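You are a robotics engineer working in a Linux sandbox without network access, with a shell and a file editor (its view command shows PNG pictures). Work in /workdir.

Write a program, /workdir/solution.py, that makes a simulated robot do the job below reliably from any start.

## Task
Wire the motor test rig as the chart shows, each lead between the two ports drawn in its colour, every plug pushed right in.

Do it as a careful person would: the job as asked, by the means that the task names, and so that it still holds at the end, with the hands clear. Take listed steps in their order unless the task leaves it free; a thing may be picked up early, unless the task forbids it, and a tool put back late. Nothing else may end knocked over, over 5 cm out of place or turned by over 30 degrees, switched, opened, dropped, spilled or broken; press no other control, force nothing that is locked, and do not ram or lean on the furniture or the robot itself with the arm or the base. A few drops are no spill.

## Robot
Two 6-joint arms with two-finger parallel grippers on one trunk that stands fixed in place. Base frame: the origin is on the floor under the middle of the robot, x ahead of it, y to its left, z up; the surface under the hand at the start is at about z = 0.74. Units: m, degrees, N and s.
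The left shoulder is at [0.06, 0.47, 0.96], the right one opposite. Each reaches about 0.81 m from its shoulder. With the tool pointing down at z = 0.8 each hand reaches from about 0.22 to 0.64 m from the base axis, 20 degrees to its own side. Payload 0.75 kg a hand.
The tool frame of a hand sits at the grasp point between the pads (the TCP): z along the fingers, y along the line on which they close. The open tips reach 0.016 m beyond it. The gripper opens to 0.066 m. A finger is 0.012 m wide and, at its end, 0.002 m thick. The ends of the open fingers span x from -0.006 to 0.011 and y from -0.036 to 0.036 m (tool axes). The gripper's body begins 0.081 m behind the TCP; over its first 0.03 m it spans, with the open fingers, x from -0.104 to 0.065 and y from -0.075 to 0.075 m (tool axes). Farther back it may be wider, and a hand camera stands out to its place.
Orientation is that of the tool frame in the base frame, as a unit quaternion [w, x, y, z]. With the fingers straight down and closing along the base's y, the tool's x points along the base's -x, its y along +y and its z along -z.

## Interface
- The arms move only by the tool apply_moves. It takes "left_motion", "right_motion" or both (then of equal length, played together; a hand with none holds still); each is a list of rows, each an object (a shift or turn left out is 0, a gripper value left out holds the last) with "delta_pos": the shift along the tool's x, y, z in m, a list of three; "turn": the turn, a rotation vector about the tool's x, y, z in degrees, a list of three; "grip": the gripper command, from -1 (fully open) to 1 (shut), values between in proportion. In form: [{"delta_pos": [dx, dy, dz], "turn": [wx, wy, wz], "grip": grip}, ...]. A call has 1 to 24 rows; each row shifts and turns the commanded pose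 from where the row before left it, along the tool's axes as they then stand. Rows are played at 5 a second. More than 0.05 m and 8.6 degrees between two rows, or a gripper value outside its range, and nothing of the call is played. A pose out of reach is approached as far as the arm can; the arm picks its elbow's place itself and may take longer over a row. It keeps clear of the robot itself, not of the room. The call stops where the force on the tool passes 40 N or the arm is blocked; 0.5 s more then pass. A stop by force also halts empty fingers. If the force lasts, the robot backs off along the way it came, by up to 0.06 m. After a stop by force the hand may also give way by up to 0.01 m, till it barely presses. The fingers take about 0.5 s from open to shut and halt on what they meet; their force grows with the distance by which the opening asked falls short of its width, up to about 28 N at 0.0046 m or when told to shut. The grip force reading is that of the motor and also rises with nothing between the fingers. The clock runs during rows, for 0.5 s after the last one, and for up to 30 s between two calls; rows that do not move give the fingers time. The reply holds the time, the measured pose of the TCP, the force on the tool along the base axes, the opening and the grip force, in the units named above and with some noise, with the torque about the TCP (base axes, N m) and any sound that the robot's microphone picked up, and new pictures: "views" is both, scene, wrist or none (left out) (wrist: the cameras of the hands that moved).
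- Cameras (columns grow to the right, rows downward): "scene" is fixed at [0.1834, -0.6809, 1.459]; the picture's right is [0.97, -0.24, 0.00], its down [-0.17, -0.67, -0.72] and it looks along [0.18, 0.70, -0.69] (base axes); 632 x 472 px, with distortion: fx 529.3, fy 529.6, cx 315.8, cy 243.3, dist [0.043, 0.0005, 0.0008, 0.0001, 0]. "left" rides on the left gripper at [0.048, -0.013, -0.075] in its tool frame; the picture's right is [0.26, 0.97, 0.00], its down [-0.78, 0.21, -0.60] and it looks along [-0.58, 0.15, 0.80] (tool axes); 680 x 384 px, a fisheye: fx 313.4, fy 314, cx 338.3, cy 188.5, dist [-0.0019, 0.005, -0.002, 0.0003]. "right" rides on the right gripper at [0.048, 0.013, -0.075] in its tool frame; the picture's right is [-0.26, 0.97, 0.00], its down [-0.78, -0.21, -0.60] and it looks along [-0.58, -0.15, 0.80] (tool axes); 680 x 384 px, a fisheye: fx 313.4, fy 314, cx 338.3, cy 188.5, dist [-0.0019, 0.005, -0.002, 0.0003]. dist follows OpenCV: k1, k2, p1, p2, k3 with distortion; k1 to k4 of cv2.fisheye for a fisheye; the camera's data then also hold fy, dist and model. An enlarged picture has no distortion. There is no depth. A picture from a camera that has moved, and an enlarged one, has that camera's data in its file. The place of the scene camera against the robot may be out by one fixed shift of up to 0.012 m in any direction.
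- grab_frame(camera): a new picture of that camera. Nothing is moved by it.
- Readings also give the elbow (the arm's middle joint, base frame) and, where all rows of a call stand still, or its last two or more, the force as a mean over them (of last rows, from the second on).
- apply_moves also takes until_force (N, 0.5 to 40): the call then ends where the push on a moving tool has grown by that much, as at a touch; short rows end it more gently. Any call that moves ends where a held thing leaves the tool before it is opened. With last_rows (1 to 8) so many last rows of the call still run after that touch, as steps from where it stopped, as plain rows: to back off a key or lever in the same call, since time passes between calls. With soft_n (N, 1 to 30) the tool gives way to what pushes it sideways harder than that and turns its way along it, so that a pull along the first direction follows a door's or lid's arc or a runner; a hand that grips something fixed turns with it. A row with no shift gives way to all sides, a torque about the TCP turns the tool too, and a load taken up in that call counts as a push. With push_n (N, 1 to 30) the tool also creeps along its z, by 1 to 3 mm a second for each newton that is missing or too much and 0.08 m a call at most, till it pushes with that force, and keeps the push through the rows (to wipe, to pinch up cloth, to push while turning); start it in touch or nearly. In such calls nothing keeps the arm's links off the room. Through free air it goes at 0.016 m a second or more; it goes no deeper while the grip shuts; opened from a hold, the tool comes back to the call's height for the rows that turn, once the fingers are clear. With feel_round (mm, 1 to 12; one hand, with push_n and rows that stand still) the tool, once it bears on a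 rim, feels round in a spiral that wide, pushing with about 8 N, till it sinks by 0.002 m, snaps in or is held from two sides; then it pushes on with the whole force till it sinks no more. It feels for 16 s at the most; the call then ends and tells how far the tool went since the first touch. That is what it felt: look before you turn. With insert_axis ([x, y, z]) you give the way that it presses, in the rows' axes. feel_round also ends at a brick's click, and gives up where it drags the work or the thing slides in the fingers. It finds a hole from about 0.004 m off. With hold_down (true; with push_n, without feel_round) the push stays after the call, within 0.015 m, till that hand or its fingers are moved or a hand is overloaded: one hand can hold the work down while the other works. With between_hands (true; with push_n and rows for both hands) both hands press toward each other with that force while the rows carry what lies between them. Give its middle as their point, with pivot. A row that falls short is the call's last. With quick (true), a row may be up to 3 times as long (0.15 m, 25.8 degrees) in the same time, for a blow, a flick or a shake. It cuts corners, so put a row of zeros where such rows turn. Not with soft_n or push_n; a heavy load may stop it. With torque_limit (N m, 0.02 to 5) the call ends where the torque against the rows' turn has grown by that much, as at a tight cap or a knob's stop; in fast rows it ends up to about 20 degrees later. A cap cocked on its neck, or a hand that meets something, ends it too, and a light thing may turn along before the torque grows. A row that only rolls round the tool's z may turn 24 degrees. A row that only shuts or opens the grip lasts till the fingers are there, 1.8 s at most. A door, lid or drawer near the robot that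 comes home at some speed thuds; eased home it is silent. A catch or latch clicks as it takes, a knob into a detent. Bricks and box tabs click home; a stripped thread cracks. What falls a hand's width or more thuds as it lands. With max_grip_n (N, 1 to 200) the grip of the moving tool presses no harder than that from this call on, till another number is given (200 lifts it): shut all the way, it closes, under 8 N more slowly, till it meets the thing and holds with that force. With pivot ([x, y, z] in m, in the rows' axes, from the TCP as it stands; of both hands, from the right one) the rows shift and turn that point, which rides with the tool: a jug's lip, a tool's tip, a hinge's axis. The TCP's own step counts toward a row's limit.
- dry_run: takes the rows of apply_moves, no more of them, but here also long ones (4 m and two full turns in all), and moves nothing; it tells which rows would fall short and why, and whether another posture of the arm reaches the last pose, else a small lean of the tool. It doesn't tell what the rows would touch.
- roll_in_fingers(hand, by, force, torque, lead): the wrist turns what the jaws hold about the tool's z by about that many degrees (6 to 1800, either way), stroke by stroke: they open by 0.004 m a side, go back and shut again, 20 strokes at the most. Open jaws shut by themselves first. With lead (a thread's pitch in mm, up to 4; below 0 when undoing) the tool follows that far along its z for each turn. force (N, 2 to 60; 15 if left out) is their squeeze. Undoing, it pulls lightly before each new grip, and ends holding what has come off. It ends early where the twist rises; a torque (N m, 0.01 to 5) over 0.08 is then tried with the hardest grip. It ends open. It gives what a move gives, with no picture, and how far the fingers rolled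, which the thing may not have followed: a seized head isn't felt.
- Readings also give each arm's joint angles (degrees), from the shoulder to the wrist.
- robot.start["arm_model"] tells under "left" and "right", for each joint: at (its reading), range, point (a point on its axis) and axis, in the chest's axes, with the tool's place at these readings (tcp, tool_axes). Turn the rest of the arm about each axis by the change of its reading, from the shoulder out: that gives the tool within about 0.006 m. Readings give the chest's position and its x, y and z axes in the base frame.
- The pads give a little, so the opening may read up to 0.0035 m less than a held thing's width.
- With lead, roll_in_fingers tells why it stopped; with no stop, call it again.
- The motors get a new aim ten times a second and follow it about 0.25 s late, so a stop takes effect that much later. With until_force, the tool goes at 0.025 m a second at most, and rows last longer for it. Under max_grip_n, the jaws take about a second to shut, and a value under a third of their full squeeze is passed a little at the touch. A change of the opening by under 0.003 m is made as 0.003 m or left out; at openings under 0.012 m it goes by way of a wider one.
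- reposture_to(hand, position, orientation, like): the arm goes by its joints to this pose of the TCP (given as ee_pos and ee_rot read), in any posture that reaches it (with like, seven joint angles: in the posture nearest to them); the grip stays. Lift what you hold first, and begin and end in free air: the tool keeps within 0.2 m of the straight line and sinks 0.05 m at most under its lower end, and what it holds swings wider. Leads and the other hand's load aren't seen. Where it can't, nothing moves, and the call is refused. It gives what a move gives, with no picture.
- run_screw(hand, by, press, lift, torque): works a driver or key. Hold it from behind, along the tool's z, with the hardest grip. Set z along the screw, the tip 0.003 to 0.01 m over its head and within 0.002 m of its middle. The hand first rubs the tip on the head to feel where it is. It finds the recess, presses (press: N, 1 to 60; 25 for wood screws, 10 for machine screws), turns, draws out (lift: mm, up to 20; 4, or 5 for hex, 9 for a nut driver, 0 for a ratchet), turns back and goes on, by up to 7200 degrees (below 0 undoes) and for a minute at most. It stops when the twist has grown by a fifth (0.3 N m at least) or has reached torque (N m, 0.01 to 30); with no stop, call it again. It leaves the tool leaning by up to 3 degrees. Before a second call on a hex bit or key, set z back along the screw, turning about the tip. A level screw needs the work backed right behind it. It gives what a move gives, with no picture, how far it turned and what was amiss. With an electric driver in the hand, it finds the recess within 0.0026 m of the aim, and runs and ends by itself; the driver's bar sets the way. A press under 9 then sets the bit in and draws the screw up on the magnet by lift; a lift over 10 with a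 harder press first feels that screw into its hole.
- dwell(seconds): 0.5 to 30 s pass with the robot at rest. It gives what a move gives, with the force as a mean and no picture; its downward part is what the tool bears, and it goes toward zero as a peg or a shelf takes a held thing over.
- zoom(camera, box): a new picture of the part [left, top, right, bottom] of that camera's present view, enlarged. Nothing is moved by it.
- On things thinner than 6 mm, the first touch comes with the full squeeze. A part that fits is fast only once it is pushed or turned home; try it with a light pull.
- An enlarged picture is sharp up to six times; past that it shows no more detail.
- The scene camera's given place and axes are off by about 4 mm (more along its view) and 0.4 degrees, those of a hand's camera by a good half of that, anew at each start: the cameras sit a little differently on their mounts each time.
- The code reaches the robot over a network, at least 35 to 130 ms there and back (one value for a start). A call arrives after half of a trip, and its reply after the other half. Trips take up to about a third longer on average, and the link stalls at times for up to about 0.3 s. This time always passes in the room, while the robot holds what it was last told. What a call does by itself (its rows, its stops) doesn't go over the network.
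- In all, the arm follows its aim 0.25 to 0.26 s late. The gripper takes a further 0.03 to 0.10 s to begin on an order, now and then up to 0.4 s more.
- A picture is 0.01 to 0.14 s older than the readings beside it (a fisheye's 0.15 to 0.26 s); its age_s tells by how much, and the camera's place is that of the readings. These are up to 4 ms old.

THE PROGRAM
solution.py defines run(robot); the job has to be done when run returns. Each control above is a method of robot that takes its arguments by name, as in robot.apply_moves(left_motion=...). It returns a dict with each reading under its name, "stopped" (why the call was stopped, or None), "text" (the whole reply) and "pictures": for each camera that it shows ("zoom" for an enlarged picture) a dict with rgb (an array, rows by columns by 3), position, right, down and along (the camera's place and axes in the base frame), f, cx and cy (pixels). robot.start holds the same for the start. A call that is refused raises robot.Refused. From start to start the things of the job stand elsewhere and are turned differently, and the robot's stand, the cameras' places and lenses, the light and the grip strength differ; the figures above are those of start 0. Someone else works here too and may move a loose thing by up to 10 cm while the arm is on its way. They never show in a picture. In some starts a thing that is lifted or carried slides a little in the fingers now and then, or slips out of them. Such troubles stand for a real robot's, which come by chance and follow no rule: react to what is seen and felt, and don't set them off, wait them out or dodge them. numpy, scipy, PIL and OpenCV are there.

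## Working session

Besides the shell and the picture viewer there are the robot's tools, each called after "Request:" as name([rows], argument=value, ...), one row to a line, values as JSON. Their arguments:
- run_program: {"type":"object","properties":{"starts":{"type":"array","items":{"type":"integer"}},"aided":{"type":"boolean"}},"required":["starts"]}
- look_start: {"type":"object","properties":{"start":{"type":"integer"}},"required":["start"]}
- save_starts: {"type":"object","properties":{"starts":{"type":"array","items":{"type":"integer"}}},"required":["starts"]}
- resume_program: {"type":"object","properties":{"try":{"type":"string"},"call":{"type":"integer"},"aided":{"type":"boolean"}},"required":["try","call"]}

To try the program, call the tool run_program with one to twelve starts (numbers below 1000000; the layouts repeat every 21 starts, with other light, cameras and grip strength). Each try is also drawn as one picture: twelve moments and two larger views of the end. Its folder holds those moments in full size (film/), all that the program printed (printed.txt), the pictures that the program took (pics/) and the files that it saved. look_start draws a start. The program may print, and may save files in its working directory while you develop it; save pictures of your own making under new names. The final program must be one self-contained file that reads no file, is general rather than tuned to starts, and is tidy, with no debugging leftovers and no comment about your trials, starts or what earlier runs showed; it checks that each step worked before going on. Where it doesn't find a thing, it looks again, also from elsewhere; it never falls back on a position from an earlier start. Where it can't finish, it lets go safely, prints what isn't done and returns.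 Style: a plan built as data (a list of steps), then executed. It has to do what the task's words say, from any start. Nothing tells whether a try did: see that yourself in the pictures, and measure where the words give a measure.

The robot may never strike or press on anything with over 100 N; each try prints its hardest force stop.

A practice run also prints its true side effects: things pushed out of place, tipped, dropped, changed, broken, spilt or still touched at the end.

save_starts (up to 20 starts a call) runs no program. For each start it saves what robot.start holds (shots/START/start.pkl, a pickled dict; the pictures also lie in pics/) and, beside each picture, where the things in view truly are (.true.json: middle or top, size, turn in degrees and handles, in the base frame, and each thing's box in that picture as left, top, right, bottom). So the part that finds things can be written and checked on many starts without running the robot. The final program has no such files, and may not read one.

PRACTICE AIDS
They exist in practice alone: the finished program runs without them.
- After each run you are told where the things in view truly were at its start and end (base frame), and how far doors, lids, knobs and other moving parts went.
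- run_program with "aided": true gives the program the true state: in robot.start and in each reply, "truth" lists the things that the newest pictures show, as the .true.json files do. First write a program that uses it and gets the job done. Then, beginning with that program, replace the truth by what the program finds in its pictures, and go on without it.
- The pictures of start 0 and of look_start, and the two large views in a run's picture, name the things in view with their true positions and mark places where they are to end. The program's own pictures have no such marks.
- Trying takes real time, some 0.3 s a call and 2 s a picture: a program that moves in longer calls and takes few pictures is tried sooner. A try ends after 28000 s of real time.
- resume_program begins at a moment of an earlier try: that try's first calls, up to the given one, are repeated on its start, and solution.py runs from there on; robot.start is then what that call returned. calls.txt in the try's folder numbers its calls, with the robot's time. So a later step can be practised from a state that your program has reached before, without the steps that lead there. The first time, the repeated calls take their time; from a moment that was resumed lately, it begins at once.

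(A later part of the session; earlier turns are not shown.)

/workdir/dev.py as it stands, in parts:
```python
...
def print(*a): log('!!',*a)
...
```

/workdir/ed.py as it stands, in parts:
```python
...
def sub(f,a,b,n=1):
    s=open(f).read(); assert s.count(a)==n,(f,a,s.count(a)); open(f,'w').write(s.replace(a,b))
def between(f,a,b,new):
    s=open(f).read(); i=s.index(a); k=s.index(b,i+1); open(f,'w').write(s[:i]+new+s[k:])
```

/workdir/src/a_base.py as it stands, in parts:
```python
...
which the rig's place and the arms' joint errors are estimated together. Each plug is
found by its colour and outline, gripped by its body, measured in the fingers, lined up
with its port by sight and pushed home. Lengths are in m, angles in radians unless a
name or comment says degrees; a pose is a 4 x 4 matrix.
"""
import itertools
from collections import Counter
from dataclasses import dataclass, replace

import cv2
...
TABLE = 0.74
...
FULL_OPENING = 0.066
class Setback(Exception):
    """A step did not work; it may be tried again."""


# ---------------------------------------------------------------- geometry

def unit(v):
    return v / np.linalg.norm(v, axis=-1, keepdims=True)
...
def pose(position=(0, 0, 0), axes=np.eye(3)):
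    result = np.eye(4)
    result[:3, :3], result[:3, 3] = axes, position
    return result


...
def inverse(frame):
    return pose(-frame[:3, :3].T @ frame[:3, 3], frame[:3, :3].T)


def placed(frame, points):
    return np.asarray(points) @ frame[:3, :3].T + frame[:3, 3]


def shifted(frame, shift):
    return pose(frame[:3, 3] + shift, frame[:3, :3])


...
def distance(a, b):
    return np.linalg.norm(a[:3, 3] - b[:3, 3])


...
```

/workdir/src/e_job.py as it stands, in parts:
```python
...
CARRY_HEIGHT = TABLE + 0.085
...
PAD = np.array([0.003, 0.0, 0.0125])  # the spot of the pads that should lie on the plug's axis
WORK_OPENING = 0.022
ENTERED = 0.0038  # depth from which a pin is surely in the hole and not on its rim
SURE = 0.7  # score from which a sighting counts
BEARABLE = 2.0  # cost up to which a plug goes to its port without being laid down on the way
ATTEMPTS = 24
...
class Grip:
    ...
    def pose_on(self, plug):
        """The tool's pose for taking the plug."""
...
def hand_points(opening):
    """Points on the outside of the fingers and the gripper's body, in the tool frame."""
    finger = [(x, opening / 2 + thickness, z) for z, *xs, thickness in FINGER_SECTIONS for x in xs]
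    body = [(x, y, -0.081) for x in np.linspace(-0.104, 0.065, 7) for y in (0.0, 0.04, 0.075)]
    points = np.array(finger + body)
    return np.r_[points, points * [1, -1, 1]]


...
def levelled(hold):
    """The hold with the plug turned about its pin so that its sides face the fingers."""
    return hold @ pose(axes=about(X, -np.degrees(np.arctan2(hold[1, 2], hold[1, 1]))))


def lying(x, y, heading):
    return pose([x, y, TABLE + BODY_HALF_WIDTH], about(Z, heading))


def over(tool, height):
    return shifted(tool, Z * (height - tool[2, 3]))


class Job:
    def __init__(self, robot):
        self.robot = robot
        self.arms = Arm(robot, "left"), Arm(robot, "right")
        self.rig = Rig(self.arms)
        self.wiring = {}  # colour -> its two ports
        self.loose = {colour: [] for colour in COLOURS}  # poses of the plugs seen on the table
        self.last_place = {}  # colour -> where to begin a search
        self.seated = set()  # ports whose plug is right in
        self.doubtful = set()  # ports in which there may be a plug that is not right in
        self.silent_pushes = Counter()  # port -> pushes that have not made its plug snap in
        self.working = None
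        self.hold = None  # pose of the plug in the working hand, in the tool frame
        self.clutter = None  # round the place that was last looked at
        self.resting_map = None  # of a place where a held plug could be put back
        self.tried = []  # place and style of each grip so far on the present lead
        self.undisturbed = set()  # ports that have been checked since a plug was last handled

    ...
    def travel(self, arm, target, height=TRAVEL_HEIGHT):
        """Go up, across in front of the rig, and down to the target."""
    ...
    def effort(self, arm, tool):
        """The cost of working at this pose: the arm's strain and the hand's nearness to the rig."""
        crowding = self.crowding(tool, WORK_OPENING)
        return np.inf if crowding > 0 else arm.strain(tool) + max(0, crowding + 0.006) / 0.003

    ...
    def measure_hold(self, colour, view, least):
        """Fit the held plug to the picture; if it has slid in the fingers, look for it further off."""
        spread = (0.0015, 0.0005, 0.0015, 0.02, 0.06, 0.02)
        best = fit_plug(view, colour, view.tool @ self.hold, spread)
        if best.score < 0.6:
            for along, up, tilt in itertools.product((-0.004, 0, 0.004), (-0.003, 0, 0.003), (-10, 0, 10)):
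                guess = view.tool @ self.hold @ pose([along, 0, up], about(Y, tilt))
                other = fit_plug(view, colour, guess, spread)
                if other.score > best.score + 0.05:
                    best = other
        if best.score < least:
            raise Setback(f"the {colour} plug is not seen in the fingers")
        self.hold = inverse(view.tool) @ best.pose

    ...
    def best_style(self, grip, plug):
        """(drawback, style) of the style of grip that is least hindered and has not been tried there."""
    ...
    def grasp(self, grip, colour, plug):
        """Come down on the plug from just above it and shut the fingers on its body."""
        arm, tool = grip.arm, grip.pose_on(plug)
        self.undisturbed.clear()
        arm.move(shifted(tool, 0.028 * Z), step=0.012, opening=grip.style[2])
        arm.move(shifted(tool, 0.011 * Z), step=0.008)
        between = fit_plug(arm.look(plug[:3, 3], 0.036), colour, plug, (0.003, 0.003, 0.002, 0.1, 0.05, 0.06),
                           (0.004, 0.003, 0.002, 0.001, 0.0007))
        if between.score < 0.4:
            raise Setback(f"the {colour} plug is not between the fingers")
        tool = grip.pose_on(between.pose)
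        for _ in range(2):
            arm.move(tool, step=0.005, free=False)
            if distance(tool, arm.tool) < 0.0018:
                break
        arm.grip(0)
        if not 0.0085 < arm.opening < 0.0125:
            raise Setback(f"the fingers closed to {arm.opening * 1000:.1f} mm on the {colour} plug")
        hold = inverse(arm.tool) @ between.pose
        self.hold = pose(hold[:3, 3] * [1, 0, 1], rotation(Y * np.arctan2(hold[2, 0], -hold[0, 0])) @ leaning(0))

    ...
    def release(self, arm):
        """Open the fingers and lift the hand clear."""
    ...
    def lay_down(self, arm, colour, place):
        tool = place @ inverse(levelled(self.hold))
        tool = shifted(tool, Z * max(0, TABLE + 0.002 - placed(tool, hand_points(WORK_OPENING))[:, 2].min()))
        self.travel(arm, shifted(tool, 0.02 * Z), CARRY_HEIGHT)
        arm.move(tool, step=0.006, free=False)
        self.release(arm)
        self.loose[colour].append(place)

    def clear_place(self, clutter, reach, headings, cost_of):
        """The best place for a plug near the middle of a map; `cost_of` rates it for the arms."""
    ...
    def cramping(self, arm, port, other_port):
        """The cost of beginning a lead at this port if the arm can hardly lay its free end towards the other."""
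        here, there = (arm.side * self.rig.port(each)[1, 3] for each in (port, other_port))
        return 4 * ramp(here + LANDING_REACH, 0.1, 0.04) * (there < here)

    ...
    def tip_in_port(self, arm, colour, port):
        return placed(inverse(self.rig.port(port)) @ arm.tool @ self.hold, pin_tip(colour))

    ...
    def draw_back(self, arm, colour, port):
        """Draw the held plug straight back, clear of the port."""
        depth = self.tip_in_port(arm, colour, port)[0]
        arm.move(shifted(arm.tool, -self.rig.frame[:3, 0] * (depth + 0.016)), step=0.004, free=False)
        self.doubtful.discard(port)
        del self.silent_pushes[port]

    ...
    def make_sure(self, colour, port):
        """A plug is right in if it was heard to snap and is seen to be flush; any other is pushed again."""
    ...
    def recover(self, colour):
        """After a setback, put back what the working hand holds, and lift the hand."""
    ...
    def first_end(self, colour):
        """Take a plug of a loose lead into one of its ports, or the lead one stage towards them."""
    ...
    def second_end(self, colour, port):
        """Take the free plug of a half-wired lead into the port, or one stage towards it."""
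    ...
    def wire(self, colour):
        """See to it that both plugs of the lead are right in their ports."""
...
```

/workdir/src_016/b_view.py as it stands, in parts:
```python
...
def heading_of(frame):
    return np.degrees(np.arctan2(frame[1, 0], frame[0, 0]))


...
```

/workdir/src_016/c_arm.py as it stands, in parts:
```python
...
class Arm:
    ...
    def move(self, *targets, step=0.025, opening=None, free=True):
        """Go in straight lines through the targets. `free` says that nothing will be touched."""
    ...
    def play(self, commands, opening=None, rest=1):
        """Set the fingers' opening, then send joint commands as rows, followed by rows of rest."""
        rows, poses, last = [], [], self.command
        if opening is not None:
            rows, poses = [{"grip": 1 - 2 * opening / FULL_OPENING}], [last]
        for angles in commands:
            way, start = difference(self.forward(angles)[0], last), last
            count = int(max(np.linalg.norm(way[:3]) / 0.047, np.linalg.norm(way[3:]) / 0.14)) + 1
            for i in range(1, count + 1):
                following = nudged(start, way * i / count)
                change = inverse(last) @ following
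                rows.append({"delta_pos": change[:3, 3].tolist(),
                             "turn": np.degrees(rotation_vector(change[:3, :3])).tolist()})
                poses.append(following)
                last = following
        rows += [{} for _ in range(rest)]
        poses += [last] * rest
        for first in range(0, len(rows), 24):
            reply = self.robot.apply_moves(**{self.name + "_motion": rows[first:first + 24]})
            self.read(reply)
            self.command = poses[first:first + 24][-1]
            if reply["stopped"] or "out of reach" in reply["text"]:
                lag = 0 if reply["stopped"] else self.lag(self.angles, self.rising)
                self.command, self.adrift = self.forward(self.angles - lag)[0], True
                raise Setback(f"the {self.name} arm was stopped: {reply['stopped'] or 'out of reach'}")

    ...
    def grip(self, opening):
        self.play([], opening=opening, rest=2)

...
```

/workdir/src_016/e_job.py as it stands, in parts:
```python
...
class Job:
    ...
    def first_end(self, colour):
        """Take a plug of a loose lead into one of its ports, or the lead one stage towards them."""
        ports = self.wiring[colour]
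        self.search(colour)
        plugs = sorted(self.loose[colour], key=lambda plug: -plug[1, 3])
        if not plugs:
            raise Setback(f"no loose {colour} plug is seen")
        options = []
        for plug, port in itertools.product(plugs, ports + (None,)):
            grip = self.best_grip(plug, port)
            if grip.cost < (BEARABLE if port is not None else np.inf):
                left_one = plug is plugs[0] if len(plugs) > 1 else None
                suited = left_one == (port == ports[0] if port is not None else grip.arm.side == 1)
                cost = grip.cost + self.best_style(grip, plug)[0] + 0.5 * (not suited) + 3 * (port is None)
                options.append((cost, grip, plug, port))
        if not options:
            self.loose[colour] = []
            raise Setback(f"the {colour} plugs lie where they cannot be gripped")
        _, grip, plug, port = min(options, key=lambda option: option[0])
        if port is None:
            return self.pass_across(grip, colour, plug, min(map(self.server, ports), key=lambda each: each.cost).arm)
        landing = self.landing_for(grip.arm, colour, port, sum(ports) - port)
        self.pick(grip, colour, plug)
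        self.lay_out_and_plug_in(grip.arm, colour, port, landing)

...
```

```bash
cd /workdir && sed -n 360,720p src/e_job.py; cat ed.py summ.py
```

```text
                           (0.004, 0.003, 0.002, 0.001, 0.0007))
        if between.score < 0.4:
            raise Setback(f"the {colour} plug is not between the fingers")
        tool = grip.pose_on(between.pose)
        for _ in range(2):
            arm.move(tool, step=0.005, free=False)
            if distance(tool, arm.tool) < 0.0018:
                break
        arm.grip(0)
        if not 0.0085 < arm.opening < 0.0125:
            raise Setback(f"the fingers closed to {arm.opening * 1000:.1f} mm on the {colour} plug")
        hold = inverse(arm.tool) @ between.pose
        self.hold = pose(hold[:3, 3] * [1, 0, 1], rotation(Y * np.arctan2(hold[2, 0], -hold[0, 0])) @ leaning(0))

    def pick(self, grip, colour, plug):
        """Take the plug off the table, drawing it out backwards if a cord may lie over its pin."""
        arm, plug = grip.arm, self.approach(grip, colour, plug)
        self.grasp(grip, colour, plug)
        way = [shifted(arm.tool, 0.004 * Z)]
        if self.clutter.share(plug, (0.004, 0.03), (0.0095, 0.016)) > 0.1:
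            drawn = shifted(way[0], -0.04 * unit(plug[:3, 0] * [1, 1, 0]))
            way += [drawn] if self.effort(arm, drawn) < 2 else []
        arm.move(*way, over(way[-1], TABLE + 0.055), step=0.01)
        self.measure_hold(colour, arm.look(placed(arm.tool, self.hold[:3, 3]), 0.034), 0.55)

    def release(self, arm):
        """Open the fingers and lift the hand clear."""
        self.hold = None
        clear = shifted(arm.tool, 0.022 * (Z - arm.tool[:3, 2]))
        arm.move(clear, step=0.011, opening=max(WORK_OPENING, arm.opening + 0.004))
        while self.crowding(clear, FULL_OPENING) > -0.003:
            clear = shifted(clear, [-0.004, 0, 0.006])
        if distance(clear, arm.tool) > 0.006:
            arm.move(clear)
        arm.grip(FULL_OPENING)

    def lay_down(self, arm, colour, place):
        tool = place @ inverse(levelled(self.hold))
        tool = shifted(tool, Z * max(0, TABLE + 0.002 - placed(tool, hand_points(WORK_OPENING))[:, 2].min()))
        self.travel(arm, shifted(tool, 0.02 * Z), CARRY_HEIGHT)
        arm.move(tool, step=0.006, free=False)
        self.release(arm)
        self.loose[colour].append(place)

    def clear_place(self, clutter, reach, headings, cost_of):
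        """The best place for a plug near the middle of a map; `cost_of` rates it for the arms."""
        places = [lying(*(clutter.middle + spot[:2]), heading) for spot in grid(X, Y, *reach, 0.0125)
                  for heading in headings]
        costs = [12 * clutter.round_plug(place) + 4 * np.linalg.norm(place[:2, 3] - clutter.middle)
                 + abs(heading_of(place)) / 90 + 4 * ramp(place[0, 3] - self.rig.state[0], -0.13, -0.05)
                 for place in places]
        best_cost, best = np.inf, None
        for i in np.argsort(costs):
            if costs[i] < best_cost:
                cost = costs[i] + cost_of(places[i])
                if cost < best_cost:
                    best_cost, best = cost, places[i]
        if best is None:
            raise Setback("there is no place to lay the plug down")
        return best

    def clutter_at(self, arm, y, colour):
        """A new map of the other leads on the table, well in front of the rig."""
        middle = np.array([max(self.rig.state[0] - 0.18, 0.325), y])
        view = self.look_down(middle, [arm]) or self.look_down(middle)
        if not view:
            raise Setback("no hand gets a view of the table there")
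        self.resting_map = Clutter(view, middle, [other for other in COLOURS if other != colour])
        return self.resting_map

    def near_edge(self, place):
        """From 0 to 1, how near a place is to the front edge of the table."""
        return ramp(place[0, 3] - self.rig.state[0], -0.175, -0.235)

    def cramping(self, arm, port, other_port):
        """The cost of beginning a lead at this port if the arm can hardly lay its free end towards the other."""
        here, there = (arm.side * self.rig.port(each)[1, 3] for each in (port, other_port))
        return 4 * ramp(here + LANDING_REACH, 0.1, 0.04) * (there < here)

    def landing_for(self, arm, colour, port, taker_port):
        """A clear place for the free plug of a lead whose other plug this arm takes to the port."""
        here, there = (self.rig.port(each)[1, 3] for each in (port, taker_port))
        side, taker = np.sign(there - here), self.server(taker_port).arm
        clutter = self.clutter_at(arm, arm.side * max(arm.side * (here + 0.15 * side), 0), colour)

        def cost_of(place):
            apart = side * (place[1, 3] - here)
            return (min(self.effort(taker, Grip(0).pose_on(place)), 3) + 6 * self.near_edge(place)
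                    + 3 * ramp(apart, 0.1, 0) + 9 * ramp(apart, 0.21, 0.3)
                    + 9 * ramp(-arm.side * place[1, 3], LANDING_REACH, LANDING_REACH + 0.04))

        return self.clear_place(clutter, (0.05, 0.1), [65 * side], cost_of)

    def hanging(self, arm, place, height):
        """A pose of long reach from which the held lead, which leaves its plug backwards, hangs over the place."""
        outwards = max(arm.side * place[1], -LANDING_REACH) - 0.03
        farthest = min(0.41 - 0.04 * ramp(outwards, -0.05, -0.09), self.rig.state[0] - 0.09)
        axes = about(Z, -35 * arm.side) @ leaning(33 + 34 * ramp(outwards, 0.1, -0.08))
        return pose([np.clip(place[0] + 0.03, 0.33, farthest), arm.side * outwards, height], axes)

    def hoist(self, arm, colour, landing, towards):
        """Lift the held lead clear of all others and lay it on top of them, from the landing towards a side."""
        start, end = arm.tool[:2, 3], landing[:2, 3]
        self.loose[colour], self.last_place[colour] = [], start
        self.travel(arm, self.hanging(arm, start, TABLE + 0.24), TABLE + 0.14)
        arm.move(self.hanging(arm, start, HOIST_HEIGHT), self.hanging(arm, end, HOIST_HEIGHT), step=0.022)
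        self.last_place[colour] = end
        arm.move(self.hanging(arm, end, TABLE + 0.34), self.hanging(arm, end + [0, 0.08 * towards], TABLE + 0.22),
                 step=0.018)

    def pass_across(self, grip, colour, plug, taker):
        """Lay the lead out afresh, with this plug at a clear place where the taker can grip it."""
        arm = grip.arm
        clutter = self.clutter_at(arm, 0.15 * arm.side * (taker is arm), colour)
        place = self.clear_place(clutter, (0.05, 0.1), [0], lambda place: self.effort(arm, grip.pose_on(place)) / 2
                                 + self.effort(taker, Grip(0).pose_on(place)) + 2 * self.near_edge(place))
        self.pick(grip, colour, plug)
        self.hoist(arm, colour, shifted(place, [0.03, 0.1 * arm.side, 0]), -arm.side)
        self.lay_down(arm, colour, place)
        self.loose[colour], self.last_place[colour] = [], place[:2, 3]

    def move_over(self, grip, colour, plug, port):
        """Move the free plug of a half-wired lead to a clear place from which it can go to the port."""
        taker, anchor = self.server(port).arm, self.rig.port(sum(self.wiring[colour]) - port)
        y = 0.0 if taker is not grip.arm else taker.side * max(taker.side * self.rig.port(port)[1, 3], 0.05)
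        heading = np.clip(heading_of(plug), -75, 75)  # to which its cord will swing it back

        def cost_of(place):
            return (self.effort(grip.arm, grip.pose_on(place)) / 2 + 9 * ramp(distance(place, anchor), 0.28, 0.36)
                    + 2 * min(self.effort(taker, Grip(0).pose_on(lying(*place[:2, 3], heading))), 5))

        place = self.clear_place(self.clutter_at(grip.arm, y, colour), (0.05, 0.1), (heading, heading / 2), cost_of)
        self.pick(grip, colour, plug)
        self.lay_down(grip.arm, colour, place)

    # ---- plugging in

    def tip_in_port(self, arm, colour, port):
        return placed(inverse(self.rig.port(port)) @ arm.tool @ self.hold, pin_tip(colour))

    def check_hold(self, arm, colour, port):
        """The turn about the pin with which to go in, provided the plug sits well enough for that."""
        cost, roll = self.best_roll(arm, port, self.hold)
        along, height = placed(inverse(self.hold), PAD)[::2]
        if cost > 4 * BEARABLE or height > 0.005 or not -0.0115 < along < 0.008:
            raise Setback(f"the {colour} plug sits badly in the fingers")
        return roll

    def look_at_pin(self, arm, colour, port):
        """Measure the held plug and the port's ring in one picture; returns whether the ring showed."""
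        view = arm.look(placed(arm.tool @ self.hold, 0.008 * X), 0.036)
        self.measure_hold(colour, view, 0.35)
        return bool(self.rig.observe(arm, view, [port], plug_solids(view.eye, view.tool @ self.hold, colour, 0.003)))

    def line_up(self, arm, colour, port, roll):
        """Bring the pin's tip to just before the middle of the port, by sight."""
        ring_seen = False
        for gap in (0.014, 0.006) + (0.003,) * 5:
            arm.move(self.seat_pose(port, self.hold, roll, pin_size(colour)[0] + gap), step=0.006)
            ring_seen |= self.look_at_pin(arm, colour, port)
            self.check_hold(arm, colour, port)
            miss = np.linalg.norm(self.tip_in_port(arm, colour, port)[1:])
            if gap < 0.01 and ring_seen and miss < 0.0016 - 0.15 * gap:
                return

    def enter(self, arm, colour, port, roll):
        """Put the pin's tip into the port, feeling round if it meets the rim; returns whether it is in."""
        axes, tip, length = self.rig.frame[:3, :3], placed(self.hold, pin_tip(colour)), pin_size(colour)[0]
        self.doubtful.add(port)
        arm.push([self.seat_pose(port, self.hold, roll, length - 0.008)], tip, 0 * X, 3 * axes[:, 0])
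        for radius in (0.002, 0.0035, 0.005):
            if self.tip_in_port(arm, colour, port)[0] < ENTERED:
                middle = self.seat_pose(port, self.hold, roll, length - 0.003)
                circle = [shifted(middle, axes @ about(X, 45 * i) @ Y * radius) for i in range(11)]
                arm.push(circle + [middle], tip, 6 * axes[:, 0], 6 * axes[:, 0])
        return self.tip_in_port(arm, colour, port)[0] >= ENTERED

    def rock(self, arm, colour, port, roll, forces, done):
        """Push along the pin, or pull, with growing force until done, rocking it a little so that it does not bind."""
        axis, tip = self.rig.frame[:3, 0], placed(self.hold, pin_tip(colour))
        pivot = self.rig.port(port) @ pose(0.005 * X)
        seat = inverse(pivot) @ self.seat_pose(port, self.hold, roll, 0.002)
        turns = [about(about(X, 45 * i) @ Y, 1.7) for i in range(11)] + [np.eye(3)]
        for before, force in zip(forces, forces[1:]):
            arm.push([pivot @ pose(axes=turn) @ seat for turn in turns], tip, before * axis, force * axis)
            if done():
                break
        arm.push([arm.tool], tip, force * axis, 0 * axis)

    def push_home(self, arm, colour, port, roll):
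        """Push until the plug snaps in, and let go; it is checked by sight afterwards."""
        arm.heard = ""
        self.silent_pushes[port] += 1
        self.rock(arm, colour, port, roll, (3, 13, 16, 16, 19, 22, 25), lambda: "snap" in arm.heard)
        if "snap" in arm.heard:
            del self.silent_pushes[port]
        self.release(arm)

    def unplug(self, grip, colour, port):
        arm, loose = grip.arm, pin_size(colour)[0] - 0.003
        self.rock(arm, colour, port, grip.roll, (0, -7, -10, -13, -16),
                  lambda: self.tip_in_port(arm, colour, port)[0] < loose)
        self.draw_back(arm, colour, port)

    def plug_in(self, arm, colour, port):
        roll = self.check_hold(arm, colour, port)
        self.travel(arm, self.seat_pose(port, self.hold, roll, pin_size(colour)[0] + 0.022), CARRY_HEIGHT)
        for _ in range(2):
            self.line_up(arm, colour, port, roll)
            if self.enter(arm, colour, port, roll):
                return self.push_home(arm, colour, port, roll)
            self.draw_back(arm, colour, port)
        raise Setback(f"the {colour} plug does not go in")

    def draw_back(self, arm, colour, port):
        """Draw the held plug straight back, clear of the port."""
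        depth = self.tip_in_port(arm, colour, port)[0]
        arm.move(shifted(arm.tool, -self.rig.frame[:3, 0] * (depth + 0.016)), step=0.004, free=False)
        self.doubtful.discard(port)
        del self.silent_pushes[port]

    def inspect(self, colour, port):
        """Look at the port from above: the grip for the plug in it and the plug's pose, or None."""
        grip = self.server(port)
        if grip.arm is not self.working:
            cost, roll = self.best_roll(self.working, port, usual_hold(20))
            grip = Grip(cost, self.working, roll=roll) if cost < grip.cost + 0.5 else grip
        self.use(grip.arm)
        for back in (0.0, 0.02):
            home = self.rig.port(port) @ pose(-X * BODY_HALF_LENGTH)
            tool = shifted(grip.pose_on(home), 0.04 * Z - (0.012 + back) * X)
            if distance(tool, grip.arm.tool) > 0.018 or grip.arm.adrift:
                self.travel(grip.arm, tool, CARRY_HEIGHT)
            view = grip.arm.look(home[:3, 3], 0.05)
            self.rig.observe(grip.arm, view, self.empty_ports() + [port], plug_solids(view.eye, home, colour, 0.003))
            home = self.rig.port(port) @ pose(-X * BODY_HALF_LENGTH)
            spread = (0.003, 0.0015, 0.0007, 0.2, 0.02, 0.02)
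            best = max((fit_plug(view, colour, home @ pose(-X * gap, about(X, roll)), spread)
                        for gap in (0, 0.005, 0.01) for roll in (0, 22, -22, 45)), key=lambda fit: fit.score)
            if best.score > 0.45:
                return grip, best.pose
        return None

    def make_sure(self, colour, port):
        """A plug is right in if it was heard to snap and is seen to be flush; any other is pushed again."""
        found = self.inspect(colour, port)
        if not found:
            return self.doubtful.discard(port)
        grip, plug = found
        gap = -placed(inverse(self.rig.port(port)), plug[:3, 3])[0] - BODY_HALF_LENGTH
        if gap < 0.002 and not self.silent_pushes[port]:
            self.doubtful.discard(port)
            self.seated.add(port)
            return self.undisturbed.add(port)
        self.grasp(grip, colour, plug)
        if self.silent_pushes[port] < 2:
            return self.push_home(grip.arm, colour, port, grip.roll)
        self.unplug(grip, colour, port)
        self.plug_in(grip.arm, colour, port)

    def start_afresh(self, colour, port, open_port):
        """The free plug cannot be had: pull the other one out and lay the whole lead out again."""
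        self.seated.remove(port)
        self.doubtful.add(port)
        landing = self.landing_for(self.server(port).arm, colour, port, open_port)
        found = self.inspect(colour, port)
        if found:
            grip, plug = found
            self.grasp(grip, colour, plug)
            self.unplug(grip, colour, port)
            self.lay_out_and_plug_in(grip.arm, colour, port, landing)

    def lay_out_and_plug_in(self, arm, colour, port, landing):
        self.hoist(arm, colour, landing, np.sign(self.rig.port(port)[1, 3] - landing[1, 3]))
        self.plug_in(arm, colour, port)

    def recover(self, colour):
        """After a setback, put back what the working hand holds, and lift the hand."""
        arm = self.working
        if self.hold is not None and arm.opening > 0.002:
            port = min(self.wiring[colour], key=lambda port: distance(self.rig.port(port), arm.tool))
            depth, across, up = self.tip_in_port(arm, colour, port)
            if depth > -0.012 and np.hypot(across, up) < 0.02:
                if depth > 0.006:
                    return self.release(arm)
                self.draw_back(arm, colour, port)
            hold = inverse(levelled(self.hold))
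            headings = np.unique(np.round(np.linspace(0, heading_of(arm.tool @ self.hold), 4) / 15) * 15)
            self.lay_down(arm, colour, self.clear_place(self.resting_map, (0.075, 0.075), headings,
                                                        lambda place: self.effort(arm, place @ hold)))
        elif arm.opening < FULL_OPENING - 0.004:
            if self.hold is not None:
                self.last_place[colour] = arm.tool[:2, 3]
            self.release(arm)

    def first_end(self, colour):
        """Take a plug of a loose lead into one of its ports, or the lead one stage towards them."""
        ports = self.wiring[colour]
        self.search(colour)
        plugs = sorted(self.loose[colour], key=lambda plug: -plug[1, 3])
        if not plugs:
            raise Setback(f"no loose {colour} plug is seen")
        options = []
        for plug, port in itertools.product(plugs, ports + (None,)):
            grip = self.best_grip(plug, port)
            if grip.cost < (BEARABLE if port is not None else np.inf):
                left_one = plug is plugs[0] if len(plugs) > 1 else None
                suited = left_one == (port == ports[0] if port is not None else grip.arm.side == 1)
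                detour = 3 + 0.3 * len(self.tried) if port is None else self.cramping(grip.arm, port, sum(ports) - port)
                options.append((grip.cost + self.best_style(grip, plug)[0] + 0.5 * (not suited) + detour, grip, plug, port))
        if not options:
            self.loose[colour] = []
            raise Setback(f"the {colour} plugs lie where they cannot be gripped")
        _, grip, plug, port = min(options, key=lambda option: option[0])
        if port is None:
            return self.pass_across(grip, colour, plug, min(map(self.server, ports), key=lambda each: each.cost).arm)
        landing = self.landing_for(grip.arm, colour, port, sum(ports) - port)
        self.pick(grip, colour, plug)
        self.lay_out_and_plug_in(grip.arm, colour, port, landing)

    def second_end(self, colour, port):
        """Take the free plug of a half-wired lead into the port, or one stage towards it."""
        self.search(colour, 0.2)
        for plug in self.loose[colour]:
            direct, other = self.best_grip(plug, port), self.best_grip(plug)
            if direct.cost < BEARABLE and self.best_style(direct, plug)[0] < 2:
                self.pick(direct, colour, plug)
                return self.plug_in(direct.arm, colour, port)
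            if other.cost < 2 * BEARABLE and self.best_style(other, plug)[0] < 2:
                return self.move_over(other, colour, plug, port)
        self.start_afresh(colour, sum(self.wiring[colour]) - port, port)

    def wire(self, colour):
        """See to it that both plugs of the lead are right in their ports."""
        ports, troubled = set(self.wiring[colour]), False
        self.doubtful |= ports & self.seated - self.undisturbed
        self.seated -= self.doubtful
        self.tried = []
        for _ in range(ATTEMPTS):
            try:
                if troubled:
                    self.recover(colour)
                    troubled = False
                if ports <= self.seated:
                    return
                if ports & self.doubtful:
                    self.make_sure(colour, min(ports & self.doubtful))
                elif ports & self.seated:
                    self.second_end(colour, min(ports - self.seated))
                else:
                    self.first_end(colour)
            except (Setback, self.robot.Refused) as setback:
                print(f"{colour} lead: {setback}")
                troubled = True
        self.recover(colour)
        if not ports <= self.seated:
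            raise Setback(f"the {colour} lead is not wired")
A,B,C,D,E,F=['/workdir/src/'+x for x in('a_base.py','b_view.py','c_arm.py','d_chart.py','e_job.py','f_plan.py')]
def sub(f,a,b,n=1):
    s=open(f).read(); assert s.count(a)==n,(f,a,s.count(a)); open(f,'w').write(s.replace(a,b))
def between(f,a,b,new):
    s=open(f).read(); i=s.index(a); k=s.index(b,i+1); open(f,'w').write(s[:i]+new+s[k:])
import sys,re,glob
SHORT=[('has moved','mv'),('not where it was seen','gone'),('not between','nbtw'),('closed to (\\S+)','cl\\1'),('not seen in the fingers','nsif'),('sits badly','bad'),('does not go in','NOIN'),('not go right in','NOHOME'),('limit at (\\d+)','F\\1'),('left the tool','SLIP'),('cannot reach','reach'),('out of reach','oor'),('no loose','NOLOOSE'),('cannot be gripped','NOGRIP'),('no place','NOPLACE'),('not wired','FAILED'),('be lined','NOLINE'),('blocked','BLOCK')]
for f in sorted(glob.glob(f'runs/{sys.argv[1]}*/log.txt')):
    seated=end='?';out=[];cur=None;segs=[]
    for l in open(f):
        m=re.match(r'\[p(-?\d+) c(\d+)\] (.*)',l)
        if not m: segs.append(['',l.strip()]); continue
        p,c,t=m.groups()
        if t.startswith('seated'): seated=t
        if t.startswith('=== wire'): cur=[t.split()[2][:3]+':']; segs.append(cur); continue
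        if t.startswith('end'): end=f'{t} s, {p} pics, {c} calls'
        if cur is None:
            if t.startswith('!!') or 'Trace' in t: segs.append(['',t])
            continue
        if t.startswith('!!'):
            for a,b in SHORT:
                k=re.search(a,t)
                if k: cur.append(k.expand(b)+('' if b=='mv' else '@'+p)); break
            else: cur.append(t+'@'+p)
        elif t in('pass_across','move_over','start_afresh','silent'): cur.append({'p':'P','m':'M'}.get(t[0],t[-6:].upper())+'@'+p)
        elif t.startswith(' style'): cur.append('s'+t[-1])
        elif t.startswith('heard'): cur.append(t[6:]+'@'+p)
        elif t.startswith(' inspect'):
            v=re.findall(r'-?\d+\.\d*',t)
            if 'None' in t: cur.append('iNone@'+p)
            elif float(v[0])<-2: cur.append('iOUT%s@%s'%(v[0],p))
        elif t.startswith('  push') and 'snap' in t: cur.append('*'+t.split()[1])
    print(f.split('/')[1],end,seated)
    def comp(s):
        o=[]
        for w in s:
            if o and o[-1][0].split('@')[0]==w.split('@')[0]: o[-1][1]+=1
            else: o.append([w,1])
        return ' '.join(w+(f'x{n}' if n>1 else '') for w,n in o)
    print('   '+' | '.join(comp(s)[:int(sys.argv[2]) if len(sys.argv)>2 else 200] for s in segs if len(s)>1))
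```

```bash
cd /workdir && cp -r src src_017 && cat > e18.py <<'EOF'
from ed import *
sub(A,'''    """A step did not work; it may be tried again."""
''','''    """A step did not work; it may be tried again."""


class Snag(Setback):
    """The hand, or the lead that it holds, may be caught on something."""
''')
sub(A,'''found by its colour and outline, gripped by its body, measured in the fingers, lined up
with its port by sight and pushed home. Lengths are in m, angles in radians unless a
name or comment says degrees; a pose is a 4 x 4 matrix.
''','''found by its colour and outline, gripped by its body, measured in the fingers, lined up
with its port by sight and pushed until it snaps in; then it is looked at from above. A
lead is hoisted clear of the others before its first plug goes in, so that it comes to
lie on top of them.

Lengths are in m and forces in N. Joint angles and rotation vectors are in radians, other
angles in degrees. A pose is a 4 x 4 matrix.
''')
sub(C,'''                raise Setback(f"the {self.name} arm was stopped''','''                raise Snag(f"the {self.name} arm was stopped''')
sub(E,'''        self.clutter = None  # round''','''        self.taken_at = None  # the tool's pose when it took that plug, if that was off the table
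        self.clutter = None  # round''')
sub(E,'''            raise Setback(f"the {colour} plug is not seen in the fingers")''','''            raise Snag(f"the {colour} plug is not seen in the fingers")''')
sub(E,'''        arm, tool = grip.arm, grip.pose_on(plug)
        self.undisturbed.clear()
''','''        arm, tool = grip.arm, grip.pose_on(plug)
        self.undisturbed.clear()
        self.taken_at = None
''')
sub(E,'''        way = [shifted(arm.tool, 0.004 * Z)]
''','''        self.taken_at = arm.tool
        way = [shifted(arm.tool, 0.004 * Z)]
''')
sub(E,'''        arm.move(*way, over(way[-1], TABLE + 0.055), step=0.01)
''','''        arm.move(*way, over(way[-1], TABLE + 0.055), step=0.01)
        if arm.opening < EMPTY_OPENING:
            raise Setback(f"the {colour} plug has slipped out of the fingers")
''')
sub(E,'''WORK_OPENING = 0.022
''','''WORK_OPENING = 0.022
EMPTY_OPENING = 0.002  # fingers that have shut further than this hold nothing
''')
between(E,'    def lay_down(','    def clear_place','''    def lay_down(self, arm, colour, place):
        """Lay the held plug on the table at that pose."""
        tool = place @ inverse(levelled(self.hold))
        low = placed(tool, hand_points(WORK_OPENING))[:, 2].min()
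        self.set_down(arm, colour, shifted(tool, Z * max(0, TABLE + 0.002 - low)))

    def set_down(self, arm, colour, tool):
        """Let go of the held plug with the tool at that pose, which is reached from above."""
        plug = tool @ self.hold
        self.travel(arm, shifted(tool, 0.02 * Z), CARRY_HEIGHT)
        arm.move(tool, step=0.006, free=False)
        self.release(arm)
        self.loose[colour].append(plug)

''')
sub(E,'''        for radius in (0.002, 0.0035, 0.005):''','''        for radius, force in ((0.002, 6), (0.003, 9), (0.005, 9)):''')
sub(E,'''tip, 6 * axes[:, 0], 6 * axes[:, 0])''','''tip, 6 * axes[:, 0], force * axes[:, 0])''')
between(E,'    def recover(','    def first_end','''    def recover(self, colour, setbacks):
        """After these setbacks in a row, put down what the working hand holds, and lift the hand."""
        arm = self.working
        if self.hold is not None and arm.opening < EMPTY_OPENING:
            self.hold, self.loose[colour], self.last_place[colour] = None, [], arm.tool[:2, 3]
        if self.hold is not None and len(setbacks) < 4:
            port = min(self.wiring[colour], key=lambda port: distance(self.rig.port(port), arm.tool))
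            depth, across, up = self.tip_in_port(arm, colour, port)
            if depth > -0.012 and np.hypot(across, up) < 0.02:
                if depth > 0.006 or len(setbacks) > 1:
                    return self.release(arm)
                self.draw_back(arm, colour, port)
            self.put_down(arm, colour, setbacks)
        elif arm.opening < FULL_OPENING - 0.004:
            self.release(arm)

    def put_down(self, arm, colour, setbacks):
        """Lay the held plug at a clear place; if it is caught, where it was taken or else right under the hand."""
        snags = sum(isinstance(setback, Snag) for setback in setbacks)
        plug = arm.tool @ self.hold
        if len(setbacks) > 2 or snags > 1:
            self.lay_down(arm, colour, lying(min(plug[0, 3], self.rig.state[0] - 0.07), plug[1, 3], heading_of(plug)))
        elif (snags or len(setbacks) > 1) and self.taken_at is not None:
            self.set_down(arm, colour, shifted(self.taken_at, 0.002 * Z))
        else:
            hold, headings = inverse(levelled(self.hold)), np.linspace(0, heading_of(plug), 4)
            self.lay_down(arm, colour, self.clear_place(self.resting_map, (0.075, 0.075), headings,
                                                        lambda place: self.effort(arm, place @ hold)))

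''')
sub(E,'''                detour = 3 + 0.3 * len(self.tried) if port is None else self.cramping(grip.arm, port, sum(ports) - port)
                options.append((grip.cost + self.best_style(grip, plug)[0] + 0.5 * (not suited) + detour, grip, plug, port))
''','''                cost = grip.cost + self.best_style(grip, plug)[0] + 0.5 * (not suited)
                cost += 3 + 0.3 * len(self.tried) if port is None else self.cramping(grip.arm, port, sum(ports) - port)
                options.append((cost, grip, plug, port))
''')
between(E,'    def wire(','        if not ports <= self.seated:','''    def wire(self, colour):
        """See to it that both plugs of the lead are right in their ports."""
        ports, setbacks = set(self.wiring[colour]), []
        self.doubtful |= ports & self.seated - self.undisturbed
        self.seated -= self.doubtful
        self.tried = []
        for attempt in range(ATTEMPTS + 4):
            try:
                if setbacks:
                    self.recover(colour, setbacks)
                    setbacks = []
                if ports <= self.seated or attempt >= ATTEMPTS:
                    break
                if ports & self.doubtful:
                    self.make_sure(colour, min(ports & self.doubtful))
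                elif ports & self.seated:
                    self.second_end(colour, min(ports - self.seated))
                else:
                    self.first_end(colour)
            except (Setback, self.robot.Refused) as setback:
                print(f"{colour} lead: {setback}")
                setbacks.append(setback)
''')
EOF
python3 e18.py && sed -i "s/('left the tool','SLIP')/('left the tool','SLIP'),('slipped out','SLIP0')/" summ.py && ./build.sh dev.py && awk 'length>120{print FILENAME": "FNR}' src/*.py; grep -n "np.radians\|heading" src/a_base.py | head
```

```text
1832 solution.py
86:    return rotation(axis * np.radians(degrees))
```

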